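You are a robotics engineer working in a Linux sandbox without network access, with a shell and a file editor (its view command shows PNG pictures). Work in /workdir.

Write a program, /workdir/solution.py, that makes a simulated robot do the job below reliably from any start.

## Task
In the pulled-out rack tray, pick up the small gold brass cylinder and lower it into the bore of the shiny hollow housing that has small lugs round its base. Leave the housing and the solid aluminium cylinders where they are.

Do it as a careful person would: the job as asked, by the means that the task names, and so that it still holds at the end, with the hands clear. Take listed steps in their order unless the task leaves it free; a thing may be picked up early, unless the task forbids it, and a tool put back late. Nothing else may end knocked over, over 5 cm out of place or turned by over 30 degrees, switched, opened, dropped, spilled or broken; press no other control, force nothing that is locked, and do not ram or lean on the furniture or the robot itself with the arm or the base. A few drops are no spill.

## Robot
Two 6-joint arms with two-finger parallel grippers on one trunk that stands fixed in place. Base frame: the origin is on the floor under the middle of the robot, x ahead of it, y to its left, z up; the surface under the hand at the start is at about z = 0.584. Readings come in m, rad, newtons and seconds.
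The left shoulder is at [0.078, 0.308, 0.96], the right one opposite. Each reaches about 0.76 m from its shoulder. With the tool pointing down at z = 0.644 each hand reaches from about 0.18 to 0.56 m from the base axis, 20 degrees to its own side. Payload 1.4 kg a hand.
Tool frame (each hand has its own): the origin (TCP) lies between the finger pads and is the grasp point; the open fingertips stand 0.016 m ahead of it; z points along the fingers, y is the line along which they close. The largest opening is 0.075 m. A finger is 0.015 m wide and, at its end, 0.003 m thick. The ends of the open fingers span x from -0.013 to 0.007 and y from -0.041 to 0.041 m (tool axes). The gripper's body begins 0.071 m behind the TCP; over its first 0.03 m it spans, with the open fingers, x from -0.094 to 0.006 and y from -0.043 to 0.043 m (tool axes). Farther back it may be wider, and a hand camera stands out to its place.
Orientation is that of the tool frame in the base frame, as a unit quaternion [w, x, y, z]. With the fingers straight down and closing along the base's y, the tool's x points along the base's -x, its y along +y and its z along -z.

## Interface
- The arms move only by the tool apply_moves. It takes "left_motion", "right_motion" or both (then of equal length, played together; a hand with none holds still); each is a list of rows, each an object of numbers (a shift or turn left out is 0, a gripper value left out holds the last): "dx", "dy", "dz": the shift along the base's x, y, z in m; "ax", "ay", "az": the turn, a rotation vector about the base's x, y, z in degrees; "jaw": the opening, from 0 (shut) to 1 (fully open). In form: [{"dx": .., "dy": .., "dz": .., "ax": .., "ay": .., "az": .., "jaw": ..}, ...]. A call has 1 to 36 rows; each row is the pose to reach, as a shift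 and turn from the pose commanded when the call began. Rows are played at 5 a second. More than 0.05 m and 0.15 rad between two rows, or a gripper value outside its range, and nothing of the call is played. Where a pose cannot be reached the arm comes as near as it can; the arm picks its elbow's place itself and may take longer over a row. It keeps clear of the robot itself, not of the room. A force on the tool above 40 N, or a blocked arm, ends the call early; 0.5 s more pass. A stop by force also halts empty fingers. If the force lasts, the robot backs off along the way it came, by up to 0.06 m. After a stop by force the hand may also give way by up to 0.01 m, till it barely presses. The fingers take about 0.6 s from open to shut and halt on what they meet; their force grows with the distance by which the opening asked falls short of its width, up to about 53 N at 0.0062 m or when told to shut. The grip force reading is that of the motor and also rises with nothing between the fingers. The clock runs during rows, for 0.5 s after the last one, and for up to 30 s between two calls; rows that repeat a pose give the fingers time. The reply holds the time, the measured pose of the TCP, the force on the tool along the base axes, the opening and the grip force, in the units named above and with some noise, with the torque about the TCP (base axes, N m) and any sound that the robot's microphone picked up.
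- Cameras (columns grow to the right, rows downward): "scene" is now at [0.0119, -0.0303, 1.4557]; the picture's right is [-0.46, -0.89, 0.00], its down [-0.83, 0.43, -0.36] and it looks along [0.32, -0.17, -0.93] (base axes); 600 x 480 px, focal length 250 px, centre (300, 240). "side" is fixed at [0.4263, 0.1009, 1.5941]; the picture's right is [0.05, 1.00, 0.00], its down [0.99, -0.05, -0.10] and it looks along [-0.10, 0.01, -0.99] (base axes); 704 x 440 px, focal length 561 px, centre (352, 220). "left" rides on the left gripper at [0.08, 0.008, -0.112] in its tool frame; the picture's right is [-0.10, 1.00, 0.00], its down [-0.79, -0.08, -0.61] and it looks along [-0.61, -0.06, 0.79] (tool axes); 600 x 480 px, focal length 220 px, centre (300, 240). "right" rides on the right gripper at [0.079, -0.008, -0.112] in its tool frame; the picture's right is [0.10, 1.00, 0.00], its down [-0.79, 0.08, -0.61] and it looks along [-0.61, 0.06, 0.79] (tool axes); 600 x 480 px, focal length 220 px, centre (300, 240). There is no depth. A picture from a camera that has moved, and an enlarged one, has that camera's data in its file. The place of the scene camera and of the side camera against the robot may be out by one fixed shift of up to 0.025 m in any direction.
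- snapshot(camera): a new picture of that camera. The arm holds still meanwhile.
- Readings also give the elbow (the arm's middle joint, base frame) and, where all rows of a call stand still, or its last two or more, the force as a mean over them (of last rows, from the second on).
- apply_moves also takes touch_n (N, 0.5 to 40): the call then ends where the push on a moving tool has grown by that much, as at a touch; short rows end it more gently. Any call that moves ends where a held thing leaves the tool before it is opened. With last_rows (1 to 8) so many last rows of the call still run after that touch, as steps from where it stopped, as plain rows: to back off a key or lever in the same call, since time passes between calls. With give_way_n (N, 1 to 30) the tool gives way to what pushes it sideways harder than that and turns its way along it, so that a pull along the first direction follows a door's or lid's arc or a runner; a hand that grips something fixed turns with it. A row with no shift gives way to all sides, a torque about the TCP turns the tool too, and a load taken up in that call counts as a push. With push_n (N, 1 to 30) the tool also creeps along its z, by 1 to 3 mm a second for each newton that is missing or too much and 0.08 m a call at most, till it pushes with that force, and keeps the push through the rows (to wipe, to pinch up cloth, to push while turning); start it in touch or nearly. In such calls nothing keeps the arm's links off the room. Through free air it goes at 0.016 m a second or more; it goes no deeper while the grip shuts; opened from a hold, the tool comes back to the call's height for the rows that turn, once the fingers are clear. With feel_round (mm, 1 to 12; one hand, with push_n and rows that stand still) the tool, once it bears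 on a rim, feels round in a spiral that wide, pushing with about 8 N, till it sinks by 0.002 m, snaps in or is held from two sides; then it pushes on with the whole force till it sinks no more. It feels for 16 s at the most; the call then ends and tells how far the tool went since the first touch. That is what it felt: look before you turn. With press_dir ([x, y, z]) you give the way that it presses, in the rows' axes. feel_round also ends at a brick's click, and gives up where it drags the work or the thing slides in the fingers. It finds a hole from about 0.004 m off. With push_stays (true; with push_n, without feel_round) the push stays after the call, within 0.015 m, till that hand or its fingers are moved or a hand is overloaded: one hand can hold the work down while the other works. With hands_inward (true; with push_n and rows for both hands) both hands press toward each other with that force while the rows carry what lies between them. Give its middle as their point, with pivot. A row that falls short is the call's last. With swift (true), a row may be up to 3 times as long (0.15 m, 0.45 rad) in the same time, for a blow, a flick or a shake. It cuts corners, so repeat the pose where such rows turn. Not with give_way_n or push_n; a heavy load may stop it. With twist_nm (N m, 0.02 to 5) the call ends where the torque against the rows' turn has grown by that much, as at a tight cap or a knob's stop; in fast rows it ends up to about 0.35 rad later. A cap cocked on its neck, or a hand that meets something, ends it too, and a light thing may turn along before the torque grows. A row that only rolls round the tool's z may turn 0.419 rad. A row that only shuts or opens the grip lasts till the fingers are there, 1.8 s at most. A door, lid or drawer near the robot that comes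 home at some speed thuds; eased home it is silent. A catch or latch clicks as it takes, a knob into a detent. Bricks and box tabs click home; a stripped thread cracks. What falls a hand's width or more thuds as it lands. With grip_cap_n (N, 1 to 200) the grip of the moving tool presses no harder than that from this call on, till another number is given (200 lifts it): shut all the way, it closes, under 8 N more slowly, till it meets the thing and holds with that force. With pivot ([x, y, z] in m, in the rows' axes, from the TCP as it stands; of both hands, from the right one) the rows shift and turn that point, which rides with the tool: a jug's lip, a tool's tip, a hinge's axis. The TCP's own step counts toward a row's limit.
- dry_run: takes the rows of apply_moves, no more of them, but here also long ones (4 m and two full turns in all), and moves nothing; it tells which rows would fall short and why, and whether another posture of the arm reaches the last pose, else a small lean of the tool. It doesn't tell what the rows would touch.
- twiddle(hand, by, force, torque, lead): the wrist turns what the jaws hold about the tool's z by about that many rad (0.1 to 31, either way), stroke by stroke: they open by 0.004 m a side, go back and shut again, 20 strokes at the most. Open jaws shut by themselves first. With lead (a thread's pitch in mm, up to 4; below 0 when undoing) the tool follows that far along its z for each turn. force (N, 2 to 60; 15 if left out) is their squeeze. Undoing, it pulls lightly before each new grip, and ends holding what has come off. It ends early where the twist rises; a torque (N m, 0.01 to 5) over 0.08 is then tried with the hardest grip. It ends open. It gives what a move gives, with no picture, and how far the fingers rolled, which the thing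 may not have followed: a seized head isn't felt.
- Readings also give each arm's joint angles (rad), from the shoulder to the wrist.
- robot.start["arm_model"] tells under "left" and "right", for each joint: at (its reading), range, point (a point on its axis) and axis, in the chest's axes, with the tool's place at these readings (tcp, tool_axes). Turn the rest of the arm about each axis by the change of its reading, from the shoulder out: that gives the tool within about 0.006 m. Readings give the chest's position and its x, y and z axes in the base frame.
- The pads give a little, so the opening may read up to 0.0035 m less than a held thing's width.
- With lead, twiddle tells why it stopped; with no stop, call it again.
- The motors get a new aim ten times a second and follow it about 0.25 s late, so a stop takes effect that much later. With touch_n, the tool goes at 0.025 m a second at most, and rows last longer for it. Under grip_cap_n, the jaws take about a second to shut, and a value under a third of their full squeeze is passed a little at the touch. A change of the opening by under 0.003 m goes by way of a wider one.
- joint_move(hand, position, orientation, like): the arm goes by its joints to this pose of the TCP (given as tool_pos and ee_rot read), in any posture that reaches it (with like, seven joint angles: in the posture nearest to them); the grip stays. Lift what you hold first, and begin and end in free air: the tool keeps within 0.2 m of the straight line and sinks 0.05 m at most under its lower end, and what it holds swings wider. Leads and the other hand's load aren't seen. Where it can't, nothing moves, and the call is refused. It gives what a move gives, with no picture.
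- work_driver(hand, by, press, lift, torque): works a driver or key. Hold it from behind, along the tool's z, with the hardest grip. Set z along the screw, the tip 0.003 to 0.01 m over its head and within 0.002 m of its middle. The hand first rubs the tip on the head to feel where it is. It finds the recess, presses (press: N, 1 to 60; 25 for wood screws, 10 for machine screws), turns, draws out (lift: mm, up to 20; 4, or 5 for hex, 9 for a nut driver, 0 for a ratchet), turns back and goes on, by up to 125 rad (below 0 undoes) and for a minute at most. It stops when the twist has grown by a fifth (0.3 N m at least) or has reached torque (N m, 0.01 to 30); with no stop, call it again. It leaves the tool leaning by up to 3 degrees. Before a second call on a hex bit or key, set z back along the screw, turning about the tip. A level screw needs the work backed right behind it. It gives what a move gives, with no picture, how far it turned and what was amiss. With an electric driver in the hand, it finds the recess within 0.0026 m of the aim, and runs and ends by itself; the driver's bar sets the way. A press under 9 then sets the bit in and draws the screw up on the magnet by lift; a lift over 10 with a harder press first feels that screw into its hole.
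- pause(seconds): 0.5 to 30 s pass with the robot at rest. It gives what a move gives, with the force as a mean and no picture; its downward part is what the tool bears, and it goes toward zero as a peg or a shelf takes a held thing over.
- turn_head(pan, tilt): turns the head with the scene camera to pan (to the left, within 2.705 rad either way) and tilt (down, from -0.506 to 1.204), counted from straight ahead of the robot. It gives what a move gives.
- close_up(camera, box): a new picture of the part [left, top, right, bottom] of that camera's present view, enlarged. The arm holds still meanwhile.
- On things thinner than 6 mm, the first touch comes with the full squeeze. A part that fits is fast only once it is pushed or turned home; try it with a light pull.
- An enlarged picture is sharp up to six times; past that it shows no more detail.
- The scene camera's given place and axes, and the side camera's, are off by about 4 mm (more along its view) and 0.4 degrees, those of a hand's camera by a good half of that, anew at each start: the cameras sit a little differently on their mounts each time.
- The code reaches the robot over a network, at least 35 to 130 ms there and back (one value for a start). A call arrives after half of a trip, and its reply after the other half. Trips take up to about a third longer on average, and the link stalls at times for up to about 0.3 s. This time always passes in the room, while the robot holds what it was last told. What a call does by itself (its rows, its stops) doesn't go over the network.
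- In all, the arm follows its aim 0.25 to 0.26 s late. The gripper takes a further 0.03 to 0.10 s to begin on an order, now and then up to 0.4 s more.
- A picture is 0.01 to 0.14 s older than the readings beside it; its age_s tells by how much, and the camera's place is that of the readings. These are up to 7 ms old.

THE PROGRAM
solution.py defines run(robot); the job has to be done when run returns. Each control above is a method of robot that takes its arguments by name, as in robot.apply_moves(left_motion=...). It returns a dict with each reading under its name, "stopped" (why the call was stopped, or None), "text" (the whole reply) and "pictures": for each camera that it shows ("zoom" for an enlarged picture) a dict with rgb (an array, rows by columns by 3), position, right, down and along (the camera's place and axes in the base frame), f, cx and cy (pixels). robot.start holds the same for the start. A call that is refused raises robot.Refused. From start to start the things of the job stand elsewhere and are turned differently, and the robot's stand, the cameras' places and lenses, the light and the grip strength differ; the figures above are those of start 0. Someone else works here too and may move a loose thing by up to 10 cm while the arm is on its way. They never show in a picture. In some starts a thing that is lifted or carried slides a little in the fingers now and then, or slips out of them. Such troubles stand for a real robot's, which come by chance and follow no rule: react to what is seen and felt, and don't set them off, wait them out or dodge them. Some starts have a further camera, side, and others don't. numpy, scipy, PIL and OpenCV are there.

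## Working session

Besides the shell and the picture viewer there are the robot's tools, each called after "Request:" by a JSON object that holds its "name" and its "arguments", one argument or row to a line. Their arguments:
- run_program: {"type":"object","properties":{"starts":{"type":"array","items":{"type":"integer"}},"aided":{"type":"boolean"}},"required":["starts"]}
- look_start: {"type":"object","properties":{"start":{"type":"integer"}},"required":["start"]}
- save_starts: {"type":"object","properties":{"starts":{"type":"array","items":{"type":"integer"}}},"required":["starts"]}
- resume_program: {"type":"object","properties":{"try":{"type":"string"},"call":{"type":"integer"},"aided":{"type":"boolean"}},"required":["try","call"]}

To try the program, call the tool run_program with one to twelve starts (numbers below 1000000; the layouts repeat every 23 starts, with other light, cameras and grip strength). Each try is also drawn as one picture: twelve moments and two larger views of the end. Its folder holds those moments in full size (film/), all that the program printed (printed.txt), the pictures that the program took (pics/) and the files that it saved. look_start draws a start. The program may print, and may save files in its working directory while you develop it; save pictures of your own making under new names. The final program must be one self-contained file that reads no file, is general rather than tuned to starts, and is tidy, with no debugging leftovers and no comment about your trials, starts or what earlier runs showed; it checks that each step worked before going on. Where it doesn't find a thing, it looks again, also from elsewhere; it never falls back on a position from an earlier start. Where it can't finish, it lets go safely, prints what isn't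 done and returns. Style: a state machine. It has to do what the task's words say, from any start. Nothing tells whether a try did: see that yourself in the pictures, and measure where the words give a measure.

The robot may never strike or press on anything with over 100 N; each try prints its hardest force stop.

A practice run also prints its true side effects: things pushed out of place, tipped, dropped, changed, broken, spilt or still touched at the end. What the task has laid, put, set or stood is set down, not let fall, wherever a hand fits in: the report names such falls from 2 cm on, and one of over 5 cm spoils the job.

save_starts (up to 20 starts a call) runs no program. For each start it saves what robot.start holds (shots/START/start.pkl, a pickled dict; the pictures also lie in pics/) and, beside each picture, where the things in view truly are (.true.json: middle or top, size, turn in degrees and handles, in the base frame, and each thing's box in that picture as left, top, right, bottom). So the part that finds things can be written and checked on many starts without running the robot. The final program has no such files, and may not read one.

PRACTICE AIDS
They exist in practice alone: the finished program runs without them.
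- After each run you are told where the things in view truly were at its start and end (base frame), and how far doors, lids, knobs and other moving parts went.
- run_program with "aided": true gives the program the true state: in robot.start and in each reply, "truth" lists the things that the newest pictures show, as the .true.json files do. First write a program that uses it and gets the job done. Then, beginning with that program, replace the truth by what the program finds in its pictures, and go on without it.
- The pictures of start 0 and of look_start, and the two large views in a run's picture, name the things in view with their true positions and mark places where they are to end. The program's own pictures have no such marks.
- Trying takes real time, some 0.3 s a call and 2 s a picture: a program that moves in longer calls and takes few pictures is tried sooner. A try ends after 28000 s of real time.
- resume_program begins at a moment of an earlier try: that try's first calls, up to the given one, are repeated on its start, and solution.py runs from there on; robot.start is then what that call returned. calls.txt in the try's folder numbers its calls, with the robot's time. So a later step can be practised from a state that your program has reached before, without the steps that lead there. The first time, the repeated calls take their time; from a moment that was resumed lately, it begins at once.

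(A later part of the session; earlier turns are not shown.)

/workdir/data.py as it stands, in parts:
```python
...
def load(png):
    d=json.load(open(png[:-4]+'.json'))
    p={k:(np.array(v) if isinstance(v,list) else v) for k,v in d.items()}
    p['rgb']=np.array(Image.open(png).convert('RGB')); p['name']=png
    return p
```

```bash
cd /workdir && python3 -c "
import json
for i in range(12):
    d={}
    import glob
    for f in glob.glob(f'shots/{i}/pics/*.true.json'):
        for t in json.load(open(f))['things']:
            if 'brass' in t['name'] or 'housing' in t['name'] or 'disc' in t['name'] or 'plywood' in t['name'] or 'drawer' in t['name']: d[t['name'][:14]]=t.get('centre')[:2] if t.get('centre') else t
    print(i,dict(sorted(d.items())))
"
```

```text
0 {'40 x 55 mm bra': [0.553, -0.042], 'machined housi': [0.376, -0.139], 'plywood offcut': [0.409, -0.618]}
1 {'40 x 55 mm bra': [0.427, -0.151], 'machined housi': [0.232, -0.109], 'plywood offcut': [0.409, -0.618]}
2 {'120 x 57 mm al': [0.585, -0.054], '40 x 55 mm bra': [0.435, -0.014], 'machined housi': [0.311, -0.079], 'plywood offcut': [0.409, -0.618]}
3 {'120 x 57 mm al': [0.597, -0.054], '40 x 55 mm bra': [0.479, -0.009], 'machined housi': [0.287, -0.122], 'plywood offcut': [0.459, -0.618]}
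4 {'40 x 55 mm bra': [0.586, -0.281], 'machined housi': [0.339, -0.178], 'plywood offcut': [0.409, -0.618]}
5 {'40 x 55 mm bra': [0.445, -0.122], 'machined housi': [0.293, -0.189], 'plywood offcut': [0.409, -0.618]}
6 {'40 x 55 mm bra': [0.553, -0.051], 'machined housi': [0.435, -0.083], 'plywood offcut': [0.409, -0.618]}
7 {'40 x 55 mm bra': [0.575, -0.122], 'machined housi': [0.421, -0.078], 'plywood offcut': [0.459, -0.618]}
8 {'40 x 55 mm bra': [0.509, -0.248], 'machined housi': [0.317, -0.096], 'plywood offcut': [0.409, -0.618]}
9 {'40 x 55 mm bra': [0.537, -0.092], 'machined housi': [0.417, -0.107], 'plywood offcut': [0.409, -0.618]}
10 {'40 x 55 mm bra': [0.478, -0.181], 'machined housi': [0.292, -0.079], 'plywood offcut': [0.459, -0.618]}
11 {'40 x 55 mm bra': [0.52, -0.184], 'machined housi': [0.411, -0.256], 'plywood offcut': [0.409, -0.668]}
```

```bash
cd /workdir && cat main.py dev.py > solution.py
```

```text
(no output)
```

Request:
{"name": "run_program", "arguments": {
  "starts": [5,6,7,8,9,10,11],
  "aided": true
}}

```text
start 5: the program ran to its end; ended at 49 s after 50 calls; force stops 0; side effects: none; picture: runs/013_start5/film.png
truly, at the start (base frame, m): 40 x 55 mm brass billet middle [0.445, -0.122, 0.611], turned -131.0 degrees; machined housing middle [0.293, -0.189, 0.612], turned -167.0 degrees; plywood offcut middle [0.409, -0.618, 0.977], turned -180.0 degrees; 89 x 160 mm aluminium billet middle [0.504, -0.59, 0.841], turned -160.0 degrees
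truly, at the end (base frame, m): 40 x 55 mm brass billet middle [0.295, -0.189, 0.623], turned -108.0 degrees; machined housing middle [0.293, -0.189, 0.612], turned -167.0 degrees; 120 x 57 mm aluminium disc middle [0.7, -0.102, 0.612], turned -175.0 degrees; plywood offcut middle [0.409, -0.618, 0.977], turned -180.0 degrees; 89 x 160 mm aluminium billet middle [0.504, -0.59, 0.841], turned -160.0 degrees
truly, parts that move: upper middle rack drawer slides from 0 (shut) to 527 (open) mm: 527 at the start, 527 to 527 on the way, 527 at the end
 -0.189, 0.612], 0)]
    find_housing right p[288.2, -191.7, 638.1] ax[1.4, -0.3] sup 0.76
    follow_billet right p[288.6, -189.0, 713.7] ax[-0.3, 0.2] sup 0.84
    foot-rim [-0.7, 2.9, 48.0] angle 1.7 held [2.1, -0.6, 29.2] [-22.7, 0.1, -97.4]
  #30 t28.4 d[2.3, -3.3, -35.9] a[0.5, 1.6, -0.0]  -> [284.5, -196.0, 704.8] w0.0394 F[-2.4, 0.1, -2.8] 
  #31 t29.4 d[2.7, 0.9, 1.9] a[0.4, 0.1, 0.2]  -> [287.8, -195.3, 705.6] w0.0394 F[-1.4, -0.6, -4.0] 
    truth [([0.293, -0.189, 0.679], 0), ([0.293, -0.189, 0.612], 0)]
    find_housing right p[289.1, -192.1, 638.6] ax[1.5, -0.3] sup 0.74
    follow_billet right p[290.8, -191.8, 676.7] ax[1.6, -0.1] sup 0.76
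    foot-rim [0.7, 0.4, 10.6] angle 0.3 held [1.9, -0.5, 29.2] [-23.8, 0.3, -97.1]
insert
  #35 t32.4 d[0.0, 0.0, -26.0] a[0.0, 0.0, 0.0] T -> [287.9, -195.8, 681.5] w0.0394 F[-2.7, -0.3, -1.2] 
    truth [([0.294, -0.19, 0.655], 0), ([0.293, -0.189, 0.612], 0)]
    find_housing right p[289.6, -191.8, 638.4] ax[1.7, -0.3] sup 0.70
    follow_billet right p[291.4, -191.8, 652.4] ax[2.0, 0.3] sup 0.81
    foot-rim [1.2, -0.3, -13.4] angle 0.7 held [1.2, -0.6, 29.5] [-24.5, 0.6, -97.0]
  #39 t36.7 d[0.0, 0.0, -50.6] a[0.0, 0.0, 0.0] T -> [288.9, -195.3, 650.0] w0.0394 F[0.3, -0.5, 0.6] stopped in row 13 (right hand): the force on the tool changed by as much as was asked; the commanded pose now lies on the row's line, as far along as 
    truth [([0.295, -0.189, 0.624], 0), ([0.293, -0.189, 0.612], 0)]
    find_housing right p[290.1, -192.0, 637.9] ax[1.9, 0.2] sup 0.59
    follow_billet right p[293.2, -190.3, 619.2] ax[2.9, -0.1] sup 0.63
    foot-rim [3.3, 1.9, -46.1] angle 1.0 held [0.2, -0.4, 31.5] [-25.1, -1.5, -96.8]
release
  #43 t40.1 d[0.0, 0.0, 0.0] a[0.0, 0.0, 0.0]  -> [287.5, -194.2, 650.2] w0.0447 F[0.0, -0.3, 0.3] 
  #44 t42.0 d[0.0, 0.0, 30.0] a[0.0, 0.0, 0.0]  -> [288.6, -194.0, 678.0] w0.0447 F[1.7, -0.1, -2.6] 
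verify
  #45 t43.6 d[0.0, 0.0, 0.0] a[0.0, 0.0, 0.0]  -> [288.6, -194.0, 678.0] w0.0745 F[1.2, -0.1, -1.9] 
  #46 t45.1 d[0.0, 0.0, 48.2] a[0.0, 0.0, 0.0]  -> [288.4, -194.3, 726.1] w0.0745 F[1.2, 0.5, -2.2] 
    truth [([0.295, -0.189, 0.623], 0), ([0.293, -0.189, 0.612], 0)]
    find_housing right p[288.3, -191.9, 638.4] ax[1.9, -0.1] sup 0.75
    follow_billet right p[290.2, -191.8, 620.7] ax[2.1, 0.6] sup 0.80
withdraw
  #50 t48.8 d[109.6, 24.0, 169.9] a[-7.6, 10.5, -36.7]  -> [397.5, -170.2, 899.9] w0.0745 F[-3.4, 0.4, -0.7] 
Done: the brass cylinder stands in the housing's bore.

start 6: the program ran to its end; ended at 77 s after 100 calls; force stops 0; side effects: none; picture: runs/013_start6/film.png
truly, at the start (base frame, m): 40 x 55 mm brass billet middle [0.553, -0.051, 0.611], turned 87.0 degrees; machined housing middle [0.435, -0.083, 0.612], turned -44.0 degrees; plywood offcut middle [0.409, -0.618, 0.977], turned 180.0 degrees; 89 x 160 mm aluminium billet middle [0.504, -0.59, 0.841], turned -160.0 degrees
truly, at the end (base frame, m): 40 x 55 mm brass billet middle [0.437, -0.082, 0.624], turned 89.0 degrees; machined housing middle [0.435, -0.083, 0.612], turned -44.0 degrees; 120 x 57 mm aluminium disc middle [0.7, -0.145, 0.612], turned -175.0 degrees; plywood offcut middle [0.409, -0.618, 0.977], turned 180.0 degrees; upper middle rack drawer middle [0.7, -0.256, 0.576], slid to 0.527 (shut 0.0, open 0.527)
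truly, parts that move: upper middle rack drawer slides from 0 (shut) to 527 (open) mm: 527 at the start, 527 to 527 on the way, 527 at the end
, -0.6]  -> [426.9, -83.5, 708.1] w0.0394 F[-3.6, -3.5, -2.3] 
    truth [([0.433, -0.085, 0.678], 0), ([0.435, -0.083, 0.612], 0)]
    find_housing right p[436.4, -81.8, 643.9] ax[-1.0, 0.6] sup 0.64
    follow_billet right p[434.4, -82.6, 681.5] ax[-1.0, 0.4] sup 0.80
    foot-rim [-1.4, -1.2, 10.1] angle 0.1 held [2.5, -2.3, 27.5] [-32.8, -0.3, -94.5]
insert
  #81 t58.6 d[0.0, 0.0, -26.0] a[0.0, 0.0, 0.0] T -> [425.0, -84.6, 682.2] w0.0394 F[-3.7, -2.3, -3.2] 
    truth [([0.431, -0.086, 0.652], 0), ([0.435, -0.083, 0.612], 0)]
    find_housing right p[436.2, -81.1, 643.8] ax[-0.9, 0.4] sup 0.63
    follow_billet right p[433.2, -82.9, 654.7] ax[-0.3, 1.0] sup 0.78
    foot-rim [-3.1, -2.2, -16.6] angle 0.9 held [1.7, -1.9, 28.6] [-33.8, 0.1, -94.1]
  #85 t60.8 d[3.1, 2.2, -2.0] a[0.0, 0.0, 0.0]  -> [428.8, -82.1, 679.6] w0.0394 F[-6.2, -4.0, -1.3] 
    truth [([0.435, -0.083, 0.65], 0), ([0.435, -0.083, 0.612], 0)]
    find_housing right p[436.1, -81.1, 643.7] ax[-0.9, 0.5] sup 0.65
    follow_billet right p[437.1, -80.5, 652.6] ax[-0.5, 0.9] sup 0.79
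    foot-rim [1.0, 0.4, -18.6] angle 0.5 held [1.5, -2.0, 28.1] [-33.8, -0.0, -94.1]
  #89 t65.0 d[0.0, 0.0, -45.4] a[0.0, 0.0, 0.0] T -> [429.5, -80.5, 652.8] w0.0394 F[-0.2, -0.7, -0.3] stopped in row 13 (right hand): the force on the tool changed by as much as was asked; the commanded pose now lies on the row's line, as far along as 
    truth [([0.437, -0.082, 0.624], 0), ([0.435, -0.083, 0.612], 0)]
    find_housing right p[435.0, -80.9, 643.0] ax[-0.7, 0.5] sup 0.60
    follow_billet right p[438.0, -79.0, 625.7] ax[-0.3, 0.6] sup 0.78
    foot-rim [2.5, 2.0, -44.9] angle 0.5 held [1.6, -2.2, 28.3] [-34.2, -0.5, -94.0]
release
  #93 t67.9 d[0.0, 0.0, 0.0] a[0.0, 0.0, 0.0]  -> [429.8, -81.0, 653.0] w0.0447 F[-0.5, -0.5, 0.8] 
  #94 t69.8 d[0.0, 0.0, 30.0] a[0.0, 0.0, 0.0]  -> [429.4, -81.3, 677.2] w0.0447 F[3.0, 2.3, -3.3] 
verify
  #95 t71.8 d[0.0, 0.0, 0.0] a[0.0, 0.0, 0.0]  -> [429.5, -81.8, 676.8] w0.0745 F[0.1, 0.5, 0.4] 
  #96 t73.4 d[0.0, 0.0, 48.6] a[0.0, 0.0, 0.0]  -> [430.5, -81.9, 726.4] w0.0745 F[3.2, 1.6, -1.9] 
    truth [([0.437, -0.082, 0.624], 0), ([0.435, -0.083, 0.612], 0)]
    find_housing right p[436.4, -82.7, 643.5] ax[-0.7, 0.5] sup 0.64
    follow_billet right p[438.6, -81.3, 626.9] ax[-0.9, 0.4] sup 0.95
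withdraw
  #100 t77.3 d[-32.5, -88.4, 169.6] a[-5.4, 19.0, -18.1]  -> [395.8, -169.1, 894.3] w0.0745 F[-0.1, 0.1, -1.3] 
Done: the brass cylinder stands in the housing's bore.

start 7: the program ran to its end; ended at 60 s after 73 calls; force stops 0; side effects: none; picture: runs/013_start7/film.png
truly, at the start (base frame, m): 40 x 55 mm brass billet middle [0.575, -0.122, 0.611], turned 90.0 degrees; machined housing middle [0.421, -0.078, 0.612], turned -163.0 degrees; plywood offcut middle [0.459, -0.618, 0.977], turned 180.0 degrees; 89 x 160 mm aluminium billet middle [0.554, -0.59, 0.841], turned -160.0 degrees
truly, at the end (base frame, m): 40 x 55 mm brass billet middle [0.425, -0.076, 0.623], turned 101.0 degrees; machined housing middle [0.421, -0.078, 0.612], turned -164.0 degrees; plywood offcut middle [0.459, -0.618, 0.977], turned 180.0 degrees
truly, parts that move: upper middle rack drawer slides from 0 (shut) to 527 (open) mm: 527 at the start, 527 to 527 on the way, 527 at the end
.0]  -> [417.7, -71.8, 712.4] w0.0395 F[-2.5, -1.0, -4.5] 
    truth [([0.42, -0.078, 0.68], 0), ([0.421, -0.078, 0.612], 0)]
    find_housing right p[424.4, -68.0, 644.5] ax[-2.3, -0.8] sup 0.69
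    follow_billet right p[422.5, -68.6, 683.9] ax[-2.4, -1.8] sup 0.86
    foot-rim [-0.2, 0.4, 11.9] angle 1.0 held [8.2, 0.2, 27.9] [-42.1, -0.6, -90.7]
insert
  #54 t41.1 d[0.0, 0.0, -26.0] a[0.0, 0.0, 0.0] T -> [415.4, -73.2, 685.6] w0.0395 F[-3.1, -1.5, -1.7] 
    truth [([0.418, -0.08, 0.654], 1), ([0.421, -0.078, 0.612], 0)]
    find_housing right p[423.1, -68.0, 644.3] ax[-2.3, -0.7] sup 0.64
    follow_billet right p[419.9, -69.5, 657.3] ax[-1.2, -0.8] sup 0.86
    foot-rim [-3.1, -1.3, -14.4] angle 1.0 held [7.9, 0.8, 27.8] [-43.5, -0.5, -90.0]
  #58 t43.4 d[3.1, 1.3, -2.0] a[0.0, 0.0, 0.0]  -> [419.3, -70.6, 685.0] w0.0395 F[-3.4, -1.8, -2.8] 
    truth [([0.422, -0.077, 0.653], 0), ([0.421, -0.078, 0.612], 0)]
    find_housing right p[423.3, -68.0, 644.2] ax[-2.1, -0.6] sup 0.65
    follow_billet right p[424.2, -67.1, 656.3] ax[-1.7, -1.2] sup 0.87
    foot-rim [1.2, 1.3, -15.4] angle 0.7 held [7.9, 0.4, 28.2] [-42.9, -0.4, -90.3]
  #62 t48.1 d[0.0, 0.0, -48.6] a[0.0, 0.0, 0.0] T -> [420.6, -69.2, 654.9] w0.0395 F[0.4, 0.9, -0.7] stopped in row 15 (right hand): the force on the tool changed by as much as was asked; the commanded pose now lies on the row's line, as far along as 
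    truth [([0.424, -0.076, 0.624], 0), ([0.421, -0.078, 0.612], 0)]
    find_housing right p[421.2, -68.1, 643.1] ax[-2.2, -1.0] sup 0.60
    follow_billet right p[425.7, -65.2, 626.2] ax[-2.0, -1.4] sup 0.84
    foot-rim [3.7, 2.8, -44.6] angle 0.4 held [7.8, 0.8, 28.4] [-43.3, -0.5, -90.1]
release
  #66 t51.3 d[0.0, 0.0, 0.0] a[0.0, 0.0, 0.0]  -> [420.4, -69.2, 654.9] w0.0446 F[-0.6, 0.1, 0.1] 
  #67 t53.3 d[0.0, 0.0, 30.0] a[0.0, 0.0, 0.0]  -> [420.0, -70.3, 679.8] w0.0446 F[2.6, 2.6, -3.1] 
verify
  #68 t54.9 d[0.0, 0.0, 0.0] a[0.0, 0.0, 0.0]  -> [418.6, -70.8, 679.2] w0.0747 F[1.9, 2.1, -3.7] 
  #69 t56.5 d[0.0, 0.0, 45.1] a[0.0, 0.0, 0.0]  -> [420.1, -69.8, 726.1] w0.0747 F[3.8, 1.9, -3.7] 
    truth [([0.425, -0.076, 0.623], 0), ([0.421, -0.078, 0.612], 0)]
    find_housing right p[423.6, -67.7, 644.0] ax[-2.0, -0.7] sup 0.71
    follow_billet right p[428.0, -64.9, 627.2] ax[-2.4, -1.1] sup 0.86
withdraw
  #73 t60.1 d[-22.1, -100.5, 169.9] a[-10.0, 26.1, -22.1]  -> [397.7, -167.2, 898.0] w0.0747 F[-0.6, -0.7, -1.0] 
Done: the brass cylinder stands in the housing's bore.

start 8: the program ran to its end; ended at 61 s after 61 calls; force stops 0; side effects: none; picture: runs/013_start8/film.png
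truly, at the start (base frame, m): 40 x 55 mm brass billet middle [0.509, -0.248, 0.611], turned -151.0 degrees; machined housing middle [0.317, -0.096, 0.612], turned 18.0 degrees; plywood offcut middle [0.409, -0.618, 0.977], turned 180.0 degrees; 89 x 160 mm aluminium billet middle [0.504, -0.59, 0.841], turned -160.0 degrees
truly, at the end (base frame, m): 40 x 55 mm brass billet middle [0.316, -0.098, 0.624], turned -114.0 degrees; machined housing middle [0.317, -0.096, 0.612], turned 18.0 degrees; 120 x 57 mm aluminium disc middle [0.7, -0.187, 0.612], turned -175.0 degrees; plywood offcut middle [0.409, -0.618, 0.977], turned 180.0 degrees
truly, parts that move: upper middle rack drawer slides from 0 (shut) to 527 (open) mm: 527 at the start, 527 to 527 on the way, 527 at the end; upper middle drawer runner slides from 0 (shut) to 266 (open) mm: 263.5 at the start, 263.5 to 263.5 on the way, 263.5 at the end
096, 0.612], 0)]
    find_housing right p[309.4, -100.6, 642.6] ax[2.9, -0.7] sup 0.74
    follow_billet right p[302.3, -89.2, 714.7] ax[0.2, 0.5] sup 0.90
    foot-rim [-9.4, 11.8, 44.0] angle 2.9 held [3.1, -1.6, 29.0] [-23.8, 0.1, -97.1]
  #41 t40.4 d[12.0, -12.9, -31.8] a[1.2, 2.7, -0.0]  -> [307.3, -103.7, 711.1] w0.0395 F[-2.9, -0.2, -2.3] 
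  #42 t41.4 d[3.1, 0.4, 0.7] a[0.7, 0.2, 0.5]  -> [311.5, -103.3, 711.8] w0.0395 F[-3.7, -1.4, -3.8] 
    truth [([0.317, -0.096, 0.68], 0), ([0.317, -0.096, 0.612], 0)]
    find_housing right p[311.9, -101.5, 643.8] ax[3.0, -1.3] sup 0.73
    follow_billet right p[314.5, -101.4, 682.8] ax[3.0, -0.9] sup 0.85
    foot-rim [0.6, 0.8, 11.6] angle 0.5 held [2.8, -1.9, 29.0] [-24.2, 0.1, -97.0]
insert
  #46 t44.9 d[0.0, 0.0, -26.0] a[0.0, 0.0, 0.0] T -> [310.2, -104.0, 686.6] w0.0395 F[-3.2, -1.1, -2.9] 
    truth [([0.316, -0.097, 0.655], 1), ([0.317, -0.096, 0.612], 0)]
    find_housing right p[312.8, -101.4, 643.1] ax[2.8, -1.3] sup 0.68
    follow_billet right p[312.8, -102.0, 657.2] ax[3.5, -0.2] sup 0.81
    foot-rim [-1.0, -0.8, -13.4] angle 1.3 held [2.9, -1.6, 29.4] [-25.0, 0.4, -96.8]
  #50 t49.4 d[0.0, 0.0, -50.6] a[0.0, 0.0, 0.0] T -> [309.6, -104.4, 655.3] w0.0395 F[0.2, 0.0, -0.1] stopped in row 14 (right hand): the force on the tool changed by as much as was asked; the commanded pose now lies on the row's line, as far along as 
    truth [([0.316, -0.097, 0.624], 1), ([0.317, -0.096, 0.612], 0)]
    find_housing right p[313.5, -101.5, 642.5] ax[3.2, -0.7] sup 0.57
    follow_billet right p[312.0, -102.2, 625.9] ax[3.9, 0.2] sup 0.79
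    foot-rim [-1.0, -1.3, -44.2] angle 1.1 held [2.8, -1.3, 29.4] [-25.7, 0.5, -96.6]
release
  #54 t52.2 d[0.0, 0.0, 0.0] a[0.0, 0.0, 0.0]  -> [309.5, -104.5, 655.2] w0.0447 F[0.3, -0.3, 0.5] 
  #55 t54.2 d[0.0, 0.0, 30.0] a[0.0, 0.0, 0.0]  -> [309.6, -104.1, 681.6] w0.0447 F[2.5, 1.1, -3.8] 
verify
  #56 t55.9 d[0.0, 0.0, 0.0] a[0.0, 0.0, 0.0]  -> [309.1, -104.6, 681.5] w0.0747 F[1.4, 1.3, -2.6] 
  #57 t57.3 d[0.0, 0.0, 44.8] a[0.0, 0.0, 0.0]  -> [309.8, -104.4, 726.1] w0.0747 F[2.4, 1.0, -2.2] 
    truth [([0.316, -0.098, 0.624], 0), ([0.317, -0.096, 0.612], 0)]
    find_housing right p[310.0, -100.8, 643.6] ax[3.1, -1.1] sup 0.76
    follow_billet right p[308.4, -101.6, 626.3] ax[3.3, -0.6] sup 0.88
withdraw
  #61 t61.2 d[88.2, -65.9, 169.9] a[-7.6, 9.5, -31.2]  -> [396.0, -168.6, 900.3] w0.0747 F[-3.8, -0.8, -0.5] 
Done: the brass cylinder stands in the housing's bore.

start 9: the program ran to its end; ended at 66 s after 85 calls; force stops 0; side effects: none; picture: runs/013_start9/film.png
truly, at the start (base frame, m): 40 x 55 mm brass billet middle [0.537, -0.092, 0.611], turned -63.0 degrees; machined housing middle [0.417, -0.107, 0.612], turned 9.0 degrees; plywood offcut middle [0.409, -0.618, 0.977], turned 180.0 degrees; 89 x 160 mm aluminium billet middle [0.504, -0.59, 0.841], turned -160.0 degrees
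truly, at the end (base frame, m): 40 x 55 mm brass billet middle [0.419, -0.106, 0.624], turned -48.0 degrees; machined housing middle [0.417, -0.107, 0.612], turned 9.0 degrees; plywood offcut middle [0.409, -0.618, 0.977], turned 180.0 degrees; 89 x 160 mm aluminium billet middle [0.504, -0.59, 0.841], turned -160.0 degrees
truly, parts that move: upper middle rack drawer slides from 0 (shut) to 527 (open) mm: 527 at the start, 527 to 527 on the way, 527 at the end; upper middle drawer runner slides from 0 (shut) to 266 (open) mm: 263.5 at the start, 263.5 to 263.5 on the way, 263.5 at the end
[407.0, -109.9, 705.1] w0.0396 F[1.1, -0.1, -4.8] 
    truth [([0.417, -0.107, 0.679], 0), ([0.417, -0.107, 0.612], 0)]
    find_housing right p[418.2, -108.4, 643.3] ax[-0.5, 0.6] sup 0.67
    follow_billet right p[418.5, -107.6, 681.9] ax[-0.4, 0.7] sup 0.84
    foot-rim [0.5, 0.4, 11.1] angle 0.1 held [0.6, -3.0, 25.8] [-45.7, 0.2, -88.9]
insert
  #66 t48.6 d[0.0, 0.0, -26.0] a[0.0, 0.0, 0.0] T -> [403.0, -111.4, 681.1] w0.0396 F[-2.9, -1.7, -1.3] 
    truth [([0.413, -0.109, 0.655], 0), ([0.417, -0.107, 0.612], 0)]
    find_housing right p[417.9, -107.7, 642.9] ax[-0.5, 0.6] sup 0.64
    follow_billet right p[414.8, -108.7, 657.7] ax[-0.2, 0.6] sup 0.84
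    foot-rim [-3.1, -1.2, -12.7] angle 0.3 held [0.1, -2.9, 26.2] [-45.2, 0.0, -89.2]
  #70 t50.6 d[3.1, 1.2, -2.0] a[0.0, 0.0, 0.0]  -> [406.2, -109.7, 679.2] w0.0396 F[-1.4, -1.7, -3.7] 
    truth [([0.417, -0.107, 0.653], 0), ([0.417, -0.107, 0.612], 0)]
    find_housing right p[418.2, -107.9, 643.0] ax[-0.6, 0.7] sup 0.64
    follow_billet right p[418.1, -107.2, 655.8] ax[-0.3, 0.6] sup 0.84
    foot-rim [-0.1, 0.6, -14.7] angle 0.3 held [0.2, -3.0, 26.2] [-45.4, -0.0, -89.1]
  #74 t54.9 d[0.0, 0.0, -49.3] a[0.0, 0.0, 0.0] T -> [407.5, -109.5, 648.5] w0.0396 F[0.8, 0.2, -0.7] stopped in row 13 (right hand): the force on the tool changed by as much as was asked; the commanded pose now lies on the row's line, as far along as 
    truth [([0.419, -0.106, 0.624], 0), ([0.417, -0.107, 0.612], 0)]
    find_housing right p[417.3, -108.4, 642.2] ax[-0.3, 0.8] sup 0.52
    follow_billet right p[420.0, -106.6, 625.1] ax[0.3, 0.8] sup 0.87
    foot-rim [2.4, 2.0, -44.6] angle 0.6 held [-0.4, -2.9, 26.5] [-46.5, -0.1, -88.5]
release
  #78 t57.8 d[0.0, 0.0, 0.0] a[0.0, 0.0, 0.0]  -> [407.7, -109.6, 648.6] w0.0445 F[0.0, 0.5, -0.1] 
  #79 t59.7 d[0.0, 0.0, 30.0] a[0.0, 0.0, 0.0]  -> [407.7, -109.6, 673.9] w0.0445 F[2.1, 0.7, -3.1] 
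verify
  #80 t61.3 d[0.0, 0.0, 0.0] a[0.0, 0.0, 0.0]  -> [406.1, -109.9, 673.5] w0.0744 F[0.9, 1.1, -3.1] 
  #81 t62.8 d[0.0, 0.0, 50.9] a[0.0, 0.0, 0.0]  -> [406.7, -110.1, 725.5] w0.0744 F[2.4, 0.5, -2.7] 
    truth [([0.419, -0.106, 0.624], 0), ([0.417, -0.107, 0.612], 0)]
    find_housing right p[417.2, -109.7, 643.2] ax[-0.1, 0.8] sup 0.71
    follow_billet right p[419.5, -108.0, 625.7] ax[0.2, 0.8] sup 1.00
withdraw
  #85 t66.4 d[-8.7, -60.2, 170.5] a[-8.0, 25.7, -17.5]  -> [396.4, -169.5, 902.7] w0.0744 F[-7.1, -3.0, -1.6] 
Done: the brass cylinder stands in the housing's bore.

start 10: the program ran to its end; ended at 64 s after 75 calls; force stops 0; side effects: none; picture: runs/013_start10/film.png
truly, at the start (base frame, m): 40 x 55 mm brass billet middle [0.478, -0.181, 0.611], turned -58.0 degrees; machined housing middle [0.292, -0.079, 0.612], turned 75.0 degrees; plywood offcut middle [0.459, -0.618, 0.977], turned 180.0 degrees; 89 x 160 mm aluminium billet middle [0.554, -0.59, 0.841], turned -160.0 degrees
truly, at the end (base frame, m): 40 x 55 mm brass billet middle [0.323, -0.177, 0.604], turned -4.0 degrees; machined housing middle [0.291, -0.077, 0.612], turned 76.0 degrees; 120 x 57 mm aluminium disc middle [0.67, -0.054, 0.612], turned -175.0 degrees; plywood offcut middle [0.459, -0.618, 0.977], turned 180.0 degrees
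truly, parts that move: upper middle rack drawer slides from 0 (shut) to 527 (open) mm: 527 at the start, 527 to 527 on the way, 527 at the end
), ([0.291, -0.078, 0.612], 0)]
    find_billet right p[321.7, -149.5, 610.3] ax[-0.3, 2.5] sup 1.00
  #51 t43.8 d[-2.8, 0.7, -28.8] a[-0.3, -0.2, 0.3] T -> [317.2, -152.7, 640.0] w0.0748 F[0.9, 0.2, -1.9] stopped in row 5 (right hand): the force on the tool changed by as much as was asked; the commanded pose now lies on the row's line, as far along as t
    truth [([0.321, -0.144, 0.611], 0), ([0.291, -0.078, 0.612], 0)]
    find_billet right p[321.4, -147.8, 610.6] ax[0.1, 2.7] sup 1.00
  #54 t45.1 d[-0.6, 3.6, -0.5] a[0.7, 0.3, 0.1] T -> [316.6, -152.0, 640.2] w0.0747 F[0.5, -2.0, -0.1] 
  #55 t45.9 d[-0.0, 2.9, -0.7] a[0.8, 0.2, 0.3] T -> [316.5, -151.5, 640.3] w0.0746 F[-1.5, -1.7, 2.3] 
    truth [([0.321, -0.144, 0.611], 0), ([0.291, -0.078, 0.612], 0)]
    find_billet right p[321.1, -147.0, 610.4] ax[0.3, 2.5] sup 1.00
  #58 t47.2 d[-0.2, 3.1, -1.0] a[0.8, 0.0, 0.2] T -> [316.3, -151.2, 639.7] w0.0745 F[-1.1, -4.5, 3.5] 
  #59 t48.1 d[-0.0, 2.8, -0.4] a[0.7, -0.0, 0.0] T -> [316.8, -150.4, 640.2] w0.0744 F[2.5, -1.7, -0.1] 
    truth [([0.321, -0.144, 0.611], 0), ([0.291, -0.077, 0.612], 0)]
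    find_billet right p[321.3, -146.5, 610.5] ax[0.1, 2.4] sup 1.00
grip
  #62 t50.3 d[0.0, 0.0, 0.0] a[0.0, 0.0, 0.0]  -> [316.7, -143.9, 640.2] w0.0398 F[0.7, -1.3, 1.1] 
lift
  #63 t52.0 d[8.6, 5.2, 26.6] a[1.3, -2.1, -0.0]  -> [312.7, -142.8, 656.5] w0.0398 F[1.0, 0.3, -8.4] 
  #64 t54.1 d[4.0, -1.1, 69.7] a[-0.5, -0.4, -0.2]  -> [326.0, -134.7, 732.1] w0.0 F[-0.7, -0.2, 0.6] stopped in row 6 (right hand): the held thing left the tool; the commanded pose is now the measured one
survey
  #65 t56.0 d[0.0, 0.0, 0.0] a[0.0, 0.0, 0.0]  -> [325.9, -134.6, 732.1] w0.0748 F[-0.3, -0.3, -0.1] 
    truth [([0.323, -0.177, 0.604], 90), ([0.291, -0.077, 0.612], 0)]
    find_billet right p[326.4, -184.6, 604.1] ax[-2.0, -57.2] sup 0.92
    find_housing right p[290.7, -84.8, 637.1] ax[-0.6, 1.9] sup 0.75
plan
  #71 t59.9 d[-4.4, -52.1, -21.9] a[-1.0, 3.0, -6.2]  -> [323.7, -184.7, 712.4] w0.0748 F[-2.1, 0.9, 2.8] 
approach
    truth [([0.323, -0.177, 0.604], 90), ([0.291, -0.077, 0.612], 0)]
    find_billet right p[323.9, -184.9, 601.5] ax[-3.0, -57.1] sup 0.90
give_up
withdraw
  #74 t61.4 d[0.0, 0.0, 13.8] a[0.0, 0.0, 0.0]  -> [322.0, -186.1, 720.4] w0.0748 F[2.0, 1.6, -1.7] 
  #75 t63.8 d[76.0, 15.8, 175.6] a[-3.2, 11.7, -13.0]  -> [395.8, -171.6, 901.9] w0.0748 F[-5.4, -1.4, -1.9] 
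Not done: the brass cylinder is not in the housing's bore, because it has fallen over.

start 11: the program ran to its end; ended at 51 s after 51 calls; force stops 0; side effects: none; picture: runs/013_start11/film.png
truly, at the start (base frame, m): 40 x 55 mm brass billet middle [0.52, -0.184, 0.611], turned 153.0 degrees; machined housing middle [0.411, -0.256, 0.612], turned 75.0 degrees; plywood offcut middle [0.409, -0.668, 0.977], turned -180.0 degrees; 89 x 160 mm aluminium billet middle [0.504, -0.64, 0.841], turned -160.0 degrees
truly, at the end (base frame, m): 40 x 55 mm brass billet middle [0.413, -0.257, 0.624], turned 150.0 degrees; machined housing middle [0.411, -0.256, 0.612], turned 74.0 degrees; 120 x 57 mm aluminium disc middle [0.7, -0.194, 0.612], turned -175.0 degrees
truly, parts that move: upper middle rack drawer slides from 0 (shut) to 527 (open) mm: 527 at the start, 527 to 527 on the way, 527 at the end
1, -0.256, 0.612], 0)]
    find_housing right p[410.6, -254.4, 639.5] ax[1.3, -0.9] sup 0.67
    follow_billet right p[404.5, -237.7, 719.3] ax[0.8, -0.1] sup 0.94
    foot-rim [-7.6, 17.6, 51.9] angle 1.0 held [2.2, 1.1, 27.4] [-24.6, -0.2, -96.9]
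  #31 t30.4 d[7.6, -17.6, -39.9] a[0.0, 0.0, 0.0]  -> [404.0, -259.0, 704.4] w0.0396 F[-3.0, 1.4, -4.0] 
  #32 t31.4 d[4.1, 1.8, 2.2] a[0.5, -0.5, 0.2]  -> [409.1, -257.3, 705.9] w0.0396 F[-2.8, -0.3, -4.4] 
    truth [([0.412, -0.256, 0.68], 1), ([0.411, -0.256, 0.612], 0)]
    find_housing right p[411.0, -254.7, 639.8] ax[1.1, -1.0] sup 0.64
    follow_billet right p[413.3, -255.6, 679.2] ax[0.6, -0.1] sup 0.94
    foot-rim [1.8, -0.6, 12.0] angle 1.0 held [1.9, 0.9, 27.0] [-24.5, -0.3, -96.9]
insert
  #36 t34.8 d[0.0, 0.0, -26.0] a[0.0, 0.0, 0.0] T -> [408.2, -257.8, 681.7] w0.0396 F[-2.1, 0.4, -3.1] 
    truth [([0.411, -0.257, 0.656], 1), ([0.411, -0.256, 0.612], 0)]
    find_housing right p[411.5, -255.5, 639.5] ax[1.1, -1.0] sup 0.66
    follow_billet right p[412.3, -256.2, 654.8] ax[0.9, -0.0] sup 0.90
    foot-rim [0.6, -0.9, -12.3] angle 1.0 held [2.0, 0.9, 27.2] [-24.8, -0.2, -96.9]
  #40 t39.4 d[0.0, 0.0, -51.7] a[0.0, 0.0, 0.0] T -> [408.5, -257.2, 649.1] w0.0396 F[-0.1, -0.5, 0.1] stopped in row 14 (right hand): the force on the tool changed by as much as was asked; the commanded pose now lies on the row's line, as far along as 
    truth [([0.412, -0.256, 0.624], 1), ([0.411, -0.256, 0.612], 0)]
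    find_housing right p[411.3, -255.8, 639.2] ax[1.2, -0.9] sup 0.57
    follow_billet right p[412.8, -255.8, 622.0] ax[0.5, 0.0] sup 0.90
    foot-rim [2.2, -0.7, -44.6] angle 1.2 held [2.0, 0.6, 27.4] [-24.2, 0.1, -97.0]
release
  #44 t42.0 d[0.0, 0.0, 0.0] a[0.0, 0.0, 0.0]  -> [408.6, -257.1, 649.2] w0.0445 F[-0.7, 0.6, 0.8] 
  #45 t44.0 d[0.0, 0.0, 30.0] a[0.0, 0.0, 0.0]  -> [408.4, -257.0, 675.1] w0.0445 F[3.0, 0.1, -3.8] 
verify
  #46 t45.7 d[0.0, 0.0, 0.0] a[0.0, 0.0, 0.0]  -> [407.1, -257.1, 674.9] w0.0747 F[2.0, 0.3, -2.5] 
  #47 t47.3 d[0.0, 0.0, 51.2] a[0.0, 0.0, 0.0]  -> [407.3, -257.7, 725.6] w0.0747 F[0.3, 0.7, -2.6] 
    truth [([0.413, -0.257, 0.624], 0), ([0.411, -0.256, 0.612], 0)]
    find_housing right p[410.2, -254.9, 639.4] ax[1.2, -1.0] sup 0.66
    follow_billet right p[412.4, -255.1, 622.4] ax[0.4, -1.2] sup 0.95
withdraw
  #51 t50.9 d[-9.3, 87.4, 170.4] a[-2.4, 12.8, 0.2]  -> [400.4, -171.3, 903.0] w0.0747 F[1.0, -0.2, 1.0] 
Done: the brass cylinder stands in the housing's bore.
```

```bash
cd /workdir && cut -c1-230 runs/013_start10/printed.txt; echo; cut -c1-200 runs/013_start6/printed.txt | head -70
```

```text
make_room
survey
  #2 t4.5 d[0.0, 0.0, 0.0] a[0.0, 0.0, 0.0]  -> [380.0, -300.3, 932.6] w0.0749 F[0.2, 0.5, -0.5] 
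    truth [([0.478, -0.181, 0.611], 0), ([0.292, -0.079, 0.612], 0)]
    find_billet right p[465.9, -192.9, 605.9] ax[1.1, 2.4] sup 1.00
    find_housing right p[276.9, -97.5, 634.4] ax[1.0, 1.8] sup 0.75
plan
  #9 t10.4 d[80.8, 106.1, -222.4] a[1.1, -12.0, 14.3]  -> [460.3, -196.7, 710.4] w0.0749 F[-2.8, -0.7, 1.4] 
approach
    truth [([0.43, -0.221, 0.611], 0), ([0.292, -0.079, 0.612], 0)]
    find_billet right p[428.5, -228.1, 612.3] ax[0.1, 2.4] sup 0.97
  #12 t12.1 d[0.0, 0.0, 15.8] a[0.0, 0.0, 0.0]  -> [457.3, -197.1, 718.3] w0.0749 F[1.8, 0.3, -2.3] 
plan
  #16 t13.5 d[0.0, 0.0, 8.0] a[0.0, 0.0, 0.0]  -> [455.6, -196.5, 725.3] w0.0749 F[0.0, -0.1, -1.5] 
  #17 t14.8 d[-32.2, -29.1, -15.1] a[0.2, -1.0, -3.0]  -> [427.5, -223.0, 714.3] w0.0749 F[4.2, 0.7, -2.1] 
approach
    truth [([0.418, -0.231, 0.611], 0), ([0.292, -0.079, 0.612], 0)]
    find_billet right p[417.0, -238.6, 611.7] ax[0.3, 2.4] sup 0.96
  #20 t17.2 d[-15.4, -12.3, -45.6] a[-2.3, -0.4, -0.2]  -> [417.5, -232.6, 676.8] w0.0749 F[0.6, 0.5, 2.1] 
  #21 t18.2 d[-5.4, -2.7, -8.1] a[-0.7, 1.4, -0.0]  -> [409.0, -236.0, 666.2] w0.0749 F[-1.4, 0.0, 1.0] 
    truth [([0.418, -0.231, 0.611], 0), ([0.292, -0.079, 0.612], 0)]
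    find_billet right p[416.3, -236.7, 610.6] ax[0.4, 2.5] sup 0.94
  #24 t20.3 d[2.2, 0.7, -26.9] a[0.1, -0.3, 0.1] T -> [408.6, -236.5, 640.8] w0.0749 F[-3.5, 0.6, 3.4] 
  #25 t21.1 d[2.6, 1.2, -1.5] a[0.2, -0.7, -0.0] T -> [415.3, -235.3, 639.8] w0.0749 F[-0.1, 0.4, 0.7] 
    truth [([0.418, -0.231, 0.611], 0), ([0.292, -0.079, 0.612], 0)]
    find_billet right p[416.7, -235.0, 610.4] ax[1.0, 2.6] sup 0.94
  #28 t22.4 d[-3.7, 0.4, -0.8] a[-0.1, 1.0, 0.2] T -> [411.3, -236.4, 639.1] w0.0749 F[-2.8, 0.4, 1.9] 
  #29 t23.3 d[0.3, 1.5, -0.1] a[0.2, -0.1, -0.1] T -> [412.2, -234.3, 639.3] w0.0749 F[-2.4, -0.8, 0.9] 
    truth [([0.418, -0.231, 0.611], 0), ([0.292, -0.079, 0.612], 0)]
    find_billet right p[416.5, -233.7, 610.2] ax[1.0, 2.5] sup 0.94
grip
  #32 t25.8 d[0.0, 0.0, 0.0] a[0.0, 0.0, 0.0]  -> [411.7, -233.5, 639.2] w0.0397 F[-2.1, -0.2, 2.2] 
lift
  #33 t27.6 d[11.7, 2.2, 29.7] a[0.5, -2.9, -0.0]  -> [407.0, -234.6, 651.9] w0.0397 F[2.9, 0.4, -8.3] 
  #34 t29.5 d[4.7, 1.1, 74.3] a[0.1, -0.2, 0.1]  -> [409.2, -234.6, 723.8] w0.0397 F[0.5, 0.0, -8.6] 
    truth [([0.414, -0.233, 0.695], 1), ([0.292, -0.079, 0.612], 0)]
    follow_billet right p[413.8, -237.2, 695.2] ax[1.5, 2.7] sup 0.89
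carry
  #38 t33.2 d[-136.2, 133.5, 12.4] a[2.3, 0.4, 31.0]  -> [291.5, -101.8, 749.8] w0.0 F[0.0, -1.0, 0.8] stopped in row 11 (right hand): the held thing left the tool; the commanded pose is now the measured one
survey
  #39 t35.0 d[0.0, 0.0, 0.0] a[0.0, 0.0, 0.0]  -> [291.5, -101.8, 749.8] w0.0748 F[-0.4, 0.6, 0.5] 
    truth [([0.321, -0.144, 0.611], 0), ([0.291, -0.078, 0.612], 0)]
    find_billet right p[326.5, -151.2, 612.9] ax[-0.8, 2.1] sup 0.96
    find_housing right p[294.0, -85.1, 639.2] ax[-1.0, 1.7] sup 0.72
plan
  #45 t39.0 d[30.4, -52.0, -39.6] a[-1.6, 2.6, -13.6]  -> [321.0, -153.9, 713.1] w0.0748 F[-1.6, -0.4, 2.4] 
approach
    truth [([0.321, -0.144, 0.611], 0), ([0.291, -0.078, 0.612], 0)]
    find_billet right p[322.9, -152.2, 609.9] ax[-0.1, 2.6] sup 1.00
  #48 t41.1 d[-3.1, 3.6, -45.4] a[-2.2, -1.1, -0.3]  -> [319.3, -150.4, 667.9] w0.0748 F[-1.4, -1.1, 1.6] 
    truth [([0.321, -0.144, 0.611], 0), ([0.291, -0.078, 0.612], 0)]
    find_billet right p[321.7, -149.5, 610.3] ax[-0.3, 2.5] sup 1.00
  #51 t43.8 d[-2.8, 0.7, -28.8] a[-0.3, -0.2, 0.3] T -> [317.2, -152.7, 640.0] w0.0748 F[0.9, 0.2, -1.9] stopped in row 5 (right hand): the force on the tool changed by as much as was asked; the commanded pose now lies on the row'
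    truth [([0.321, -0.144, 0.611], 0), ([0.291, -0.078, 0.612], 0)]
    find_billet right p[321.4, -147.8, 610.6] ax[0.1, 2.7] sup 1.00
  #54 t45.1 d[-0.6, 3.6, -0.5] a[0.7, 0.3, 0.1] T -> [316.6, -152.0, 640.2] w0.0747 F[0.5, -2.0, -0.1] 
  #55 t45.9 d[-0.0, 2.9, -0.7] a[0.8, 0.2, 0.3] T -> [316.5, -151.5, 640.3] w0.0746 F[-1.5, -1.7, 2.3] 
    truth [([0.321, -0.144, 0.611], 0), ([0.291, -0.078, 0.612], 0)]
    find_billet right p[321.1, -147.0, 610.4] ax[0.3, 2.5] sup 1.00
  #58 t47.2 d[-0.2, 3.1, -1.0] a[0.8, 0.0, 0.2] T -> [316.3, -151.2, 639.7] w0.0745 F[-1.1, -4.5, 3.5] 
  #59 t48.1 d[-0.0, 2.8, -0.4] a[0.7, -0.0, 0.0] T -> [316.8, -150.4, 640.2] w0.0744 F[2.5, -1.7, -0.1] 
    truth [([0.321, -0.144, 0.611], 0), ([0.291, -0.077, 0.612], 0)]
    find_billet right p[321.3, -146.5, 610.5] ax[0.1, 2.4] sup 1.00
grip
  #62 t50.3 d[0.0, 0.0, 0.0] a[0.0, 0.0, 0.0]  -> [316.7, -143.9, 640.2] w0.0398 F[0.7, -1.3, 1.1] 
lift
  #63 t52.0 d[8.6, 5.2, 26.6] a[1.3, -2.1, -0.0]  -> [312.7, -142.8, 656.5] w0.0398 F[1.0, 0.3, -8.4] 
  #64 t54.1 d[4.0, -1.1, 69.7] a[-0.5, -0.4, -0.2]  -> [326.0, -134.7, 732.1] w0.0 F[-0.7, -0.2, 0.6] stopped in row 6 (right hand): the held thing left the tool; the commanded pose is now the measured one
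survey
  #65 t56.0 d[0.0, 0.0, 0.0] a[0.0, 0.0, 0.0]  -> [325.9, -134.6, 732.1] w0.0748 F[-0.3, -0.3, -0.1] 
    truth [([0.323, -0.177, 0.604], 90), ([0.291, -0.077, 0.612], 0)]
    find_billet right p[326.4, -184.6, 604.1] ax[-2.0, -57.2] sup 0.92
    find_housing right p[290.7, -84.8, 637.1] ax[-0.6, 1.9] sup 0.75
plan
  #71 t59.9 d[-4.4, -52.1, -21.9] a[-1.0, 3.0, -6.2]  -> [323.7, -184.7, 712.4] w0.0748 F[-2.1, 0.9, 2.8] 
approach
    truth [([0.323, -0.177, 0.604], 90), ([0.291, -0.077, 0.612], 0)]
    find_billet right p[323.9, -184.9, 601.5] ax[-3.0, -57.1] sup 0.90
give_up
withdraw
  #74 t61.4 d[0.0, 0.0, 13.8] a[0.0, 0.0, 0.0]  -> [322.0, -186.1, 720.4] w0.0748 F[2.0, 1.6, -1.7] 
  #75 t63.8 d[76.0, 15.8, 175.6] a[-3.2, 11.7, -13.0]  -> [395.8, -171.6, 901.9] w0.0748 F[-5.4, -1.4, -1.9] 
Not done: the brass cylinder is not in the housing's bore, because it has fallen over.

make_room
survey
  #2 t3.8 d[0.0, 0.0, 0.0] a[0.0, 0.0, 0.0]  -> [337.0, -203.5, 958.5] w0.0751 F[0.3, 0.8, -0.2] 
    truth [([0.553, -0.051, 0.611], 0), ([0.435, -0.083, 0.612], 0)]
    find_billet right p[541.0, -48.5, 616.7] ax[-0.1, 0.4] sup 0.66
    find_housing right p[427.8, -84.7, 642.3] ax[0.3, 0.3] sup 0.74
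plan
  #13 t11.3 d[194.2, 149.9, -249.1] a[4.4, -19.8, 27.1]  -> [532.4, -54.8, 713.7] w0.0751 F[-8.1, -3.9, 3.2] 
approach
    truth [([0.553, -0.051, 0.611], 0), ([0.435, -0.083, 0.612], 0)]
    find_billet right p[553.7, -49.2, 614.7] ax[-0.5, 0.8] sup 1.00
  #16 t13.3 d[13.9, 3.5, -42.2] a[-1.2, -0.2, 0.6]  -> [548.5, -48.2, 673.5] w0.0751 F[0.9, -0.4, 0.2] 
  #17 t14.3 d[-2.2, -3.1, -2.0] a[-0.3, 0.2, -0.3]  -> [546.5, -50.2, 670.6] w0.0751 F[2.8, 1.7, 1.1] 
    truth [([0.553, -0.051, 0.611], 0), ([0.435, -0.083, 0.612], 0)]
    find_billet right p[553.7, -49.2, 615.2] ax[-0.6, 0.8] sup 1.00
  #20 t16.3 d[0.2, -1.6, -27.6] a[0.1, 0.1, -0.2] T -> [540.8, -53.8, 649.0] w0.0751 F[1.6, 0.7, -1.2] stopped in row 5 (right hand): the force on the tool changed by as much as was asked; the command
    truth [([0.553, -0.051, 0.611], 0), ([0.435, -0.083, 0.612], 0)]
    find_billet right p[553.8, -49.0, 615.1] ax[-0.6, 0.8] sup 1.00
  #23 t17.9 d[6.2, 1.9, -6.1] a[0.6, -1.0, -0.3] T -> [544.7, -52.9, 648.4] w0.0751 F[6.1, 4.9, -4.2] stopped in row 2 (right hand): the force on the tool changed by as much as was asked; the commande
    truth [([0.553, -0.051, 0.611], 0), ([0.435, -0.083, 0.612], 0)]
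    find_billet right p[554.2, -49.4, 615.3] ax[-0.5, 0.7] sup 1.00
  #26 t19.3 d[2.7, 0.5, -5.3] a[0.2, -0.1, -0.2] T -> [546.0, -52.0, 647.9] w0.0751 F[1.7, 2.5, -1.4] stopped in row 1 (right hand): the force on the tool changed by as much as was asked; the commande
    truth [([0.553, -0.051, 0.611], 0), ([0.435, -0.083, 0.612], 0)]
    find_billet right p[554.3, -49.8, 614.9] ax[-0.4, 0.8] sup 1.00
  #29 t20.8 d[1.6, -0.8, -5.2] a[0.1, 0.2, -0.1] T -> [546.0, -52.5, 647.0] w0.0751 F[-1.0, -0.5, 0.4] stopped in row 1 (right hand): the force on the tool changed by as much as was asked; the command
    truth [([0.553, -0.051, 0.611], 0), ([0.435, -0.083, 0.612], 0)]
    find_billet right p[554.1, -50.1, 614.9] ax[-0.3, 0.8] sup 1.00
  #32 t22.3 d[1.4, -0.6, -4.3] a[0.1, -0.0, -0.1] T -> [548.5, -51.4, 648.1] w0.0751 F[1.4, 1.1, -0.3] stopped in row 1 (right hand): the force on the tool changed by as much as was asked; the command
    truth [([0.553, -0.051, 0.611], 0), ([0.435, -0.083, 0.612], 0)]
    find_billet right p[554.7, -50.0, 614.9] ax[-0.2, 0.9] sup 1.00
  #35 t23.6 d[-0.5, -1.5, -5.4] a[0.0, 0.3, -0.1] T -> [548.2, -51.9, 646.8] w0.0751 F[-3.4, -1.9, 2.0] 
  #36 t24.7 d[-0.2, -1.0, -4.1] a[-0.1, 0.3, -0.1] T -> [544.2, -54.7, 639.7] w0.0751 F[4.4, 1.3, -1.7] stopped in row 1 (right hand): the force on the tool changed by as much as was asked; the comman
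survey
  #37 t26.7 d[0.0, 0.0, 85.7] a[0.0, 0.0, 0.0]  -> [545.0, -54.8, 722.0] w0.0751 F[4.8, 1.6, -2.5] 
  #38 t28.0 d[0.0, 0.0, 0.0] a[0.0, 0.0, 0.0]  -> [545.1, -54.8, 722.1] w0.0751 F[3.1, 1.4, -1.5] 
    truth [([0.553, -0.051, 0.611], 0), ([0.435, -0.083, 0.612], 0)]
    find_billet right p[555.4, -51.2, 615.9] ax[-0.4, 0.8] sup 1.00
    find_housing right None
    truth [([0.553, -0.051, 0.611], 0), ([0.435, -0.083, 0.612], 0)]
    find_housing scene p[449.1, -92.0, 639.2] ax[-0.1, -0.3] sup 0.74
plan
  #51 t33.8 d[0.4, -1.4, -12.7] a[1.3, -0.2, -1.1]  -> [548.0, -54.6, 718.4] w0.0751 F[-0.3, 0.1, 0.3] 
approach
    truth [([0.553, -0.051, 0.611], 0), ([0.435, -0.083, 0.612], 0)]
    find_billet right p[555.5, -51.9, 615.0] ax[-0.4, 0.8] sup 1.00
  #54 t35.8 d[0.2, 0.8, -46.6] a[-0.9, -0.0, -0.2]  -> [547.3, -54.1, 677.0] w0.0751 F[-6.2, -3.3, 2.3] 
  #55 t36.8 d[0.9, 0.3, -5.2] a[-0.5, -0.1, 0.1]  -> [547.2, -54.7, 671.1] w0.0751 F[-5.8, -3.2, 2.3] 
    truth [([0.553, -0.051, 0.611], 0), ([0.435, -0.083, 0.612], 0)]
    find_billet right p[553.8, -49.7, 614.5] ax[-0.6, 0.8] sup 1.00
  #58 t38.9 d[-0.5, 2.6, -28.7] a[-0.0, -0.1, 0.2] T -> [548.9, -52.0, 643.4] w0.0751 F[-11.2, -6.6, 4.7] 
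  #59 t39.6 d[-2.2, -0.1, -1.0] a[-0.3, 0.3, 0.3] T -> [549.5, -51.1, 642.1] w0.0751 F[4.1, 1.3, -0.9] 
    truth [([0.553, -0.051, 0.611], 0), ([0.435, -0.083, 0.612], 0)]
    find_billet right p[552.9, -48.0, 614.7] ax[-0.2, 1.0] sup 1.00
  #62 t41.2 d[-3.3, 0.3, 0.5] a[-0.3, 0.4, 0.1] T -> [547.2, -52.0, 641.2] w0.0751 F[-4.2, -2.4, 1.1] stopped in row 1 (right hand): the force on the tool changed by as much as was asked; the commande
    truth [([0.553, -0.051, 0.611], 0), ([0.435, -0.083, 0.612], 0)]
    find_billet right p[553.9, -48.8, 614.7] ax[-0.1, 1.0] sup 1.00
grip
  #65 t43.4 d[0.0, 0.0, 0.0] a[0.0, 0.0, 0.0]  -> [546.9, -50.9, 641.5] w0.0394 F[-3.6, -1.9, 1.1] 
lift
  #66 t45.3 d[16.3, 8.3, 39.9] a[2.0, -3.9, 0.0]  -> [541.7, -54.5, 644.2] w0.0394 F[6.6, 3.5, -10.5] 
  #67 t47.3 d[5.2, 3.6, 81.2] a[0.3, -0.4, 0.0]  -> [546.4, -53.0, 721.2] w0.0394 F[3.2, 1.9, -8.8] 
    truth [([0.55, -0.054, 0.689], 1), ([0.435, -0.083, 0.612], 0)]
    follow_billet right p[553.3, -52.0, 694.2] ax[0.7, 1.1] sup 0.89
carry
  #71 t49.7 d[-103.8, -42.4, 14.2] a[1.4, -0.7, 1.5]  -> [446.1, -94.6, 751.6] w0.0394 F[6.8, 3.2, -8.3] 
  #72 t50.7 d[-3.5, -0.8, -16.2] a[-0.1, 0.6, 0.3]  -> [447.3, -93.4, 747.3] w0.0394 F[1.1, -0.7, -3.7] 
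align
    truth [([0.454, -0.093, 0.718], 2), ([0.435, -0.083, 0.612], 0)]
    find_housing right p[437.1, -83.2, 643.2] ax[-0.9, 0.5] sup 0.70
    follow_billet right p[455.4, -91.5, 720.8] ax[-2.2, -1.5] sup 0.86
```

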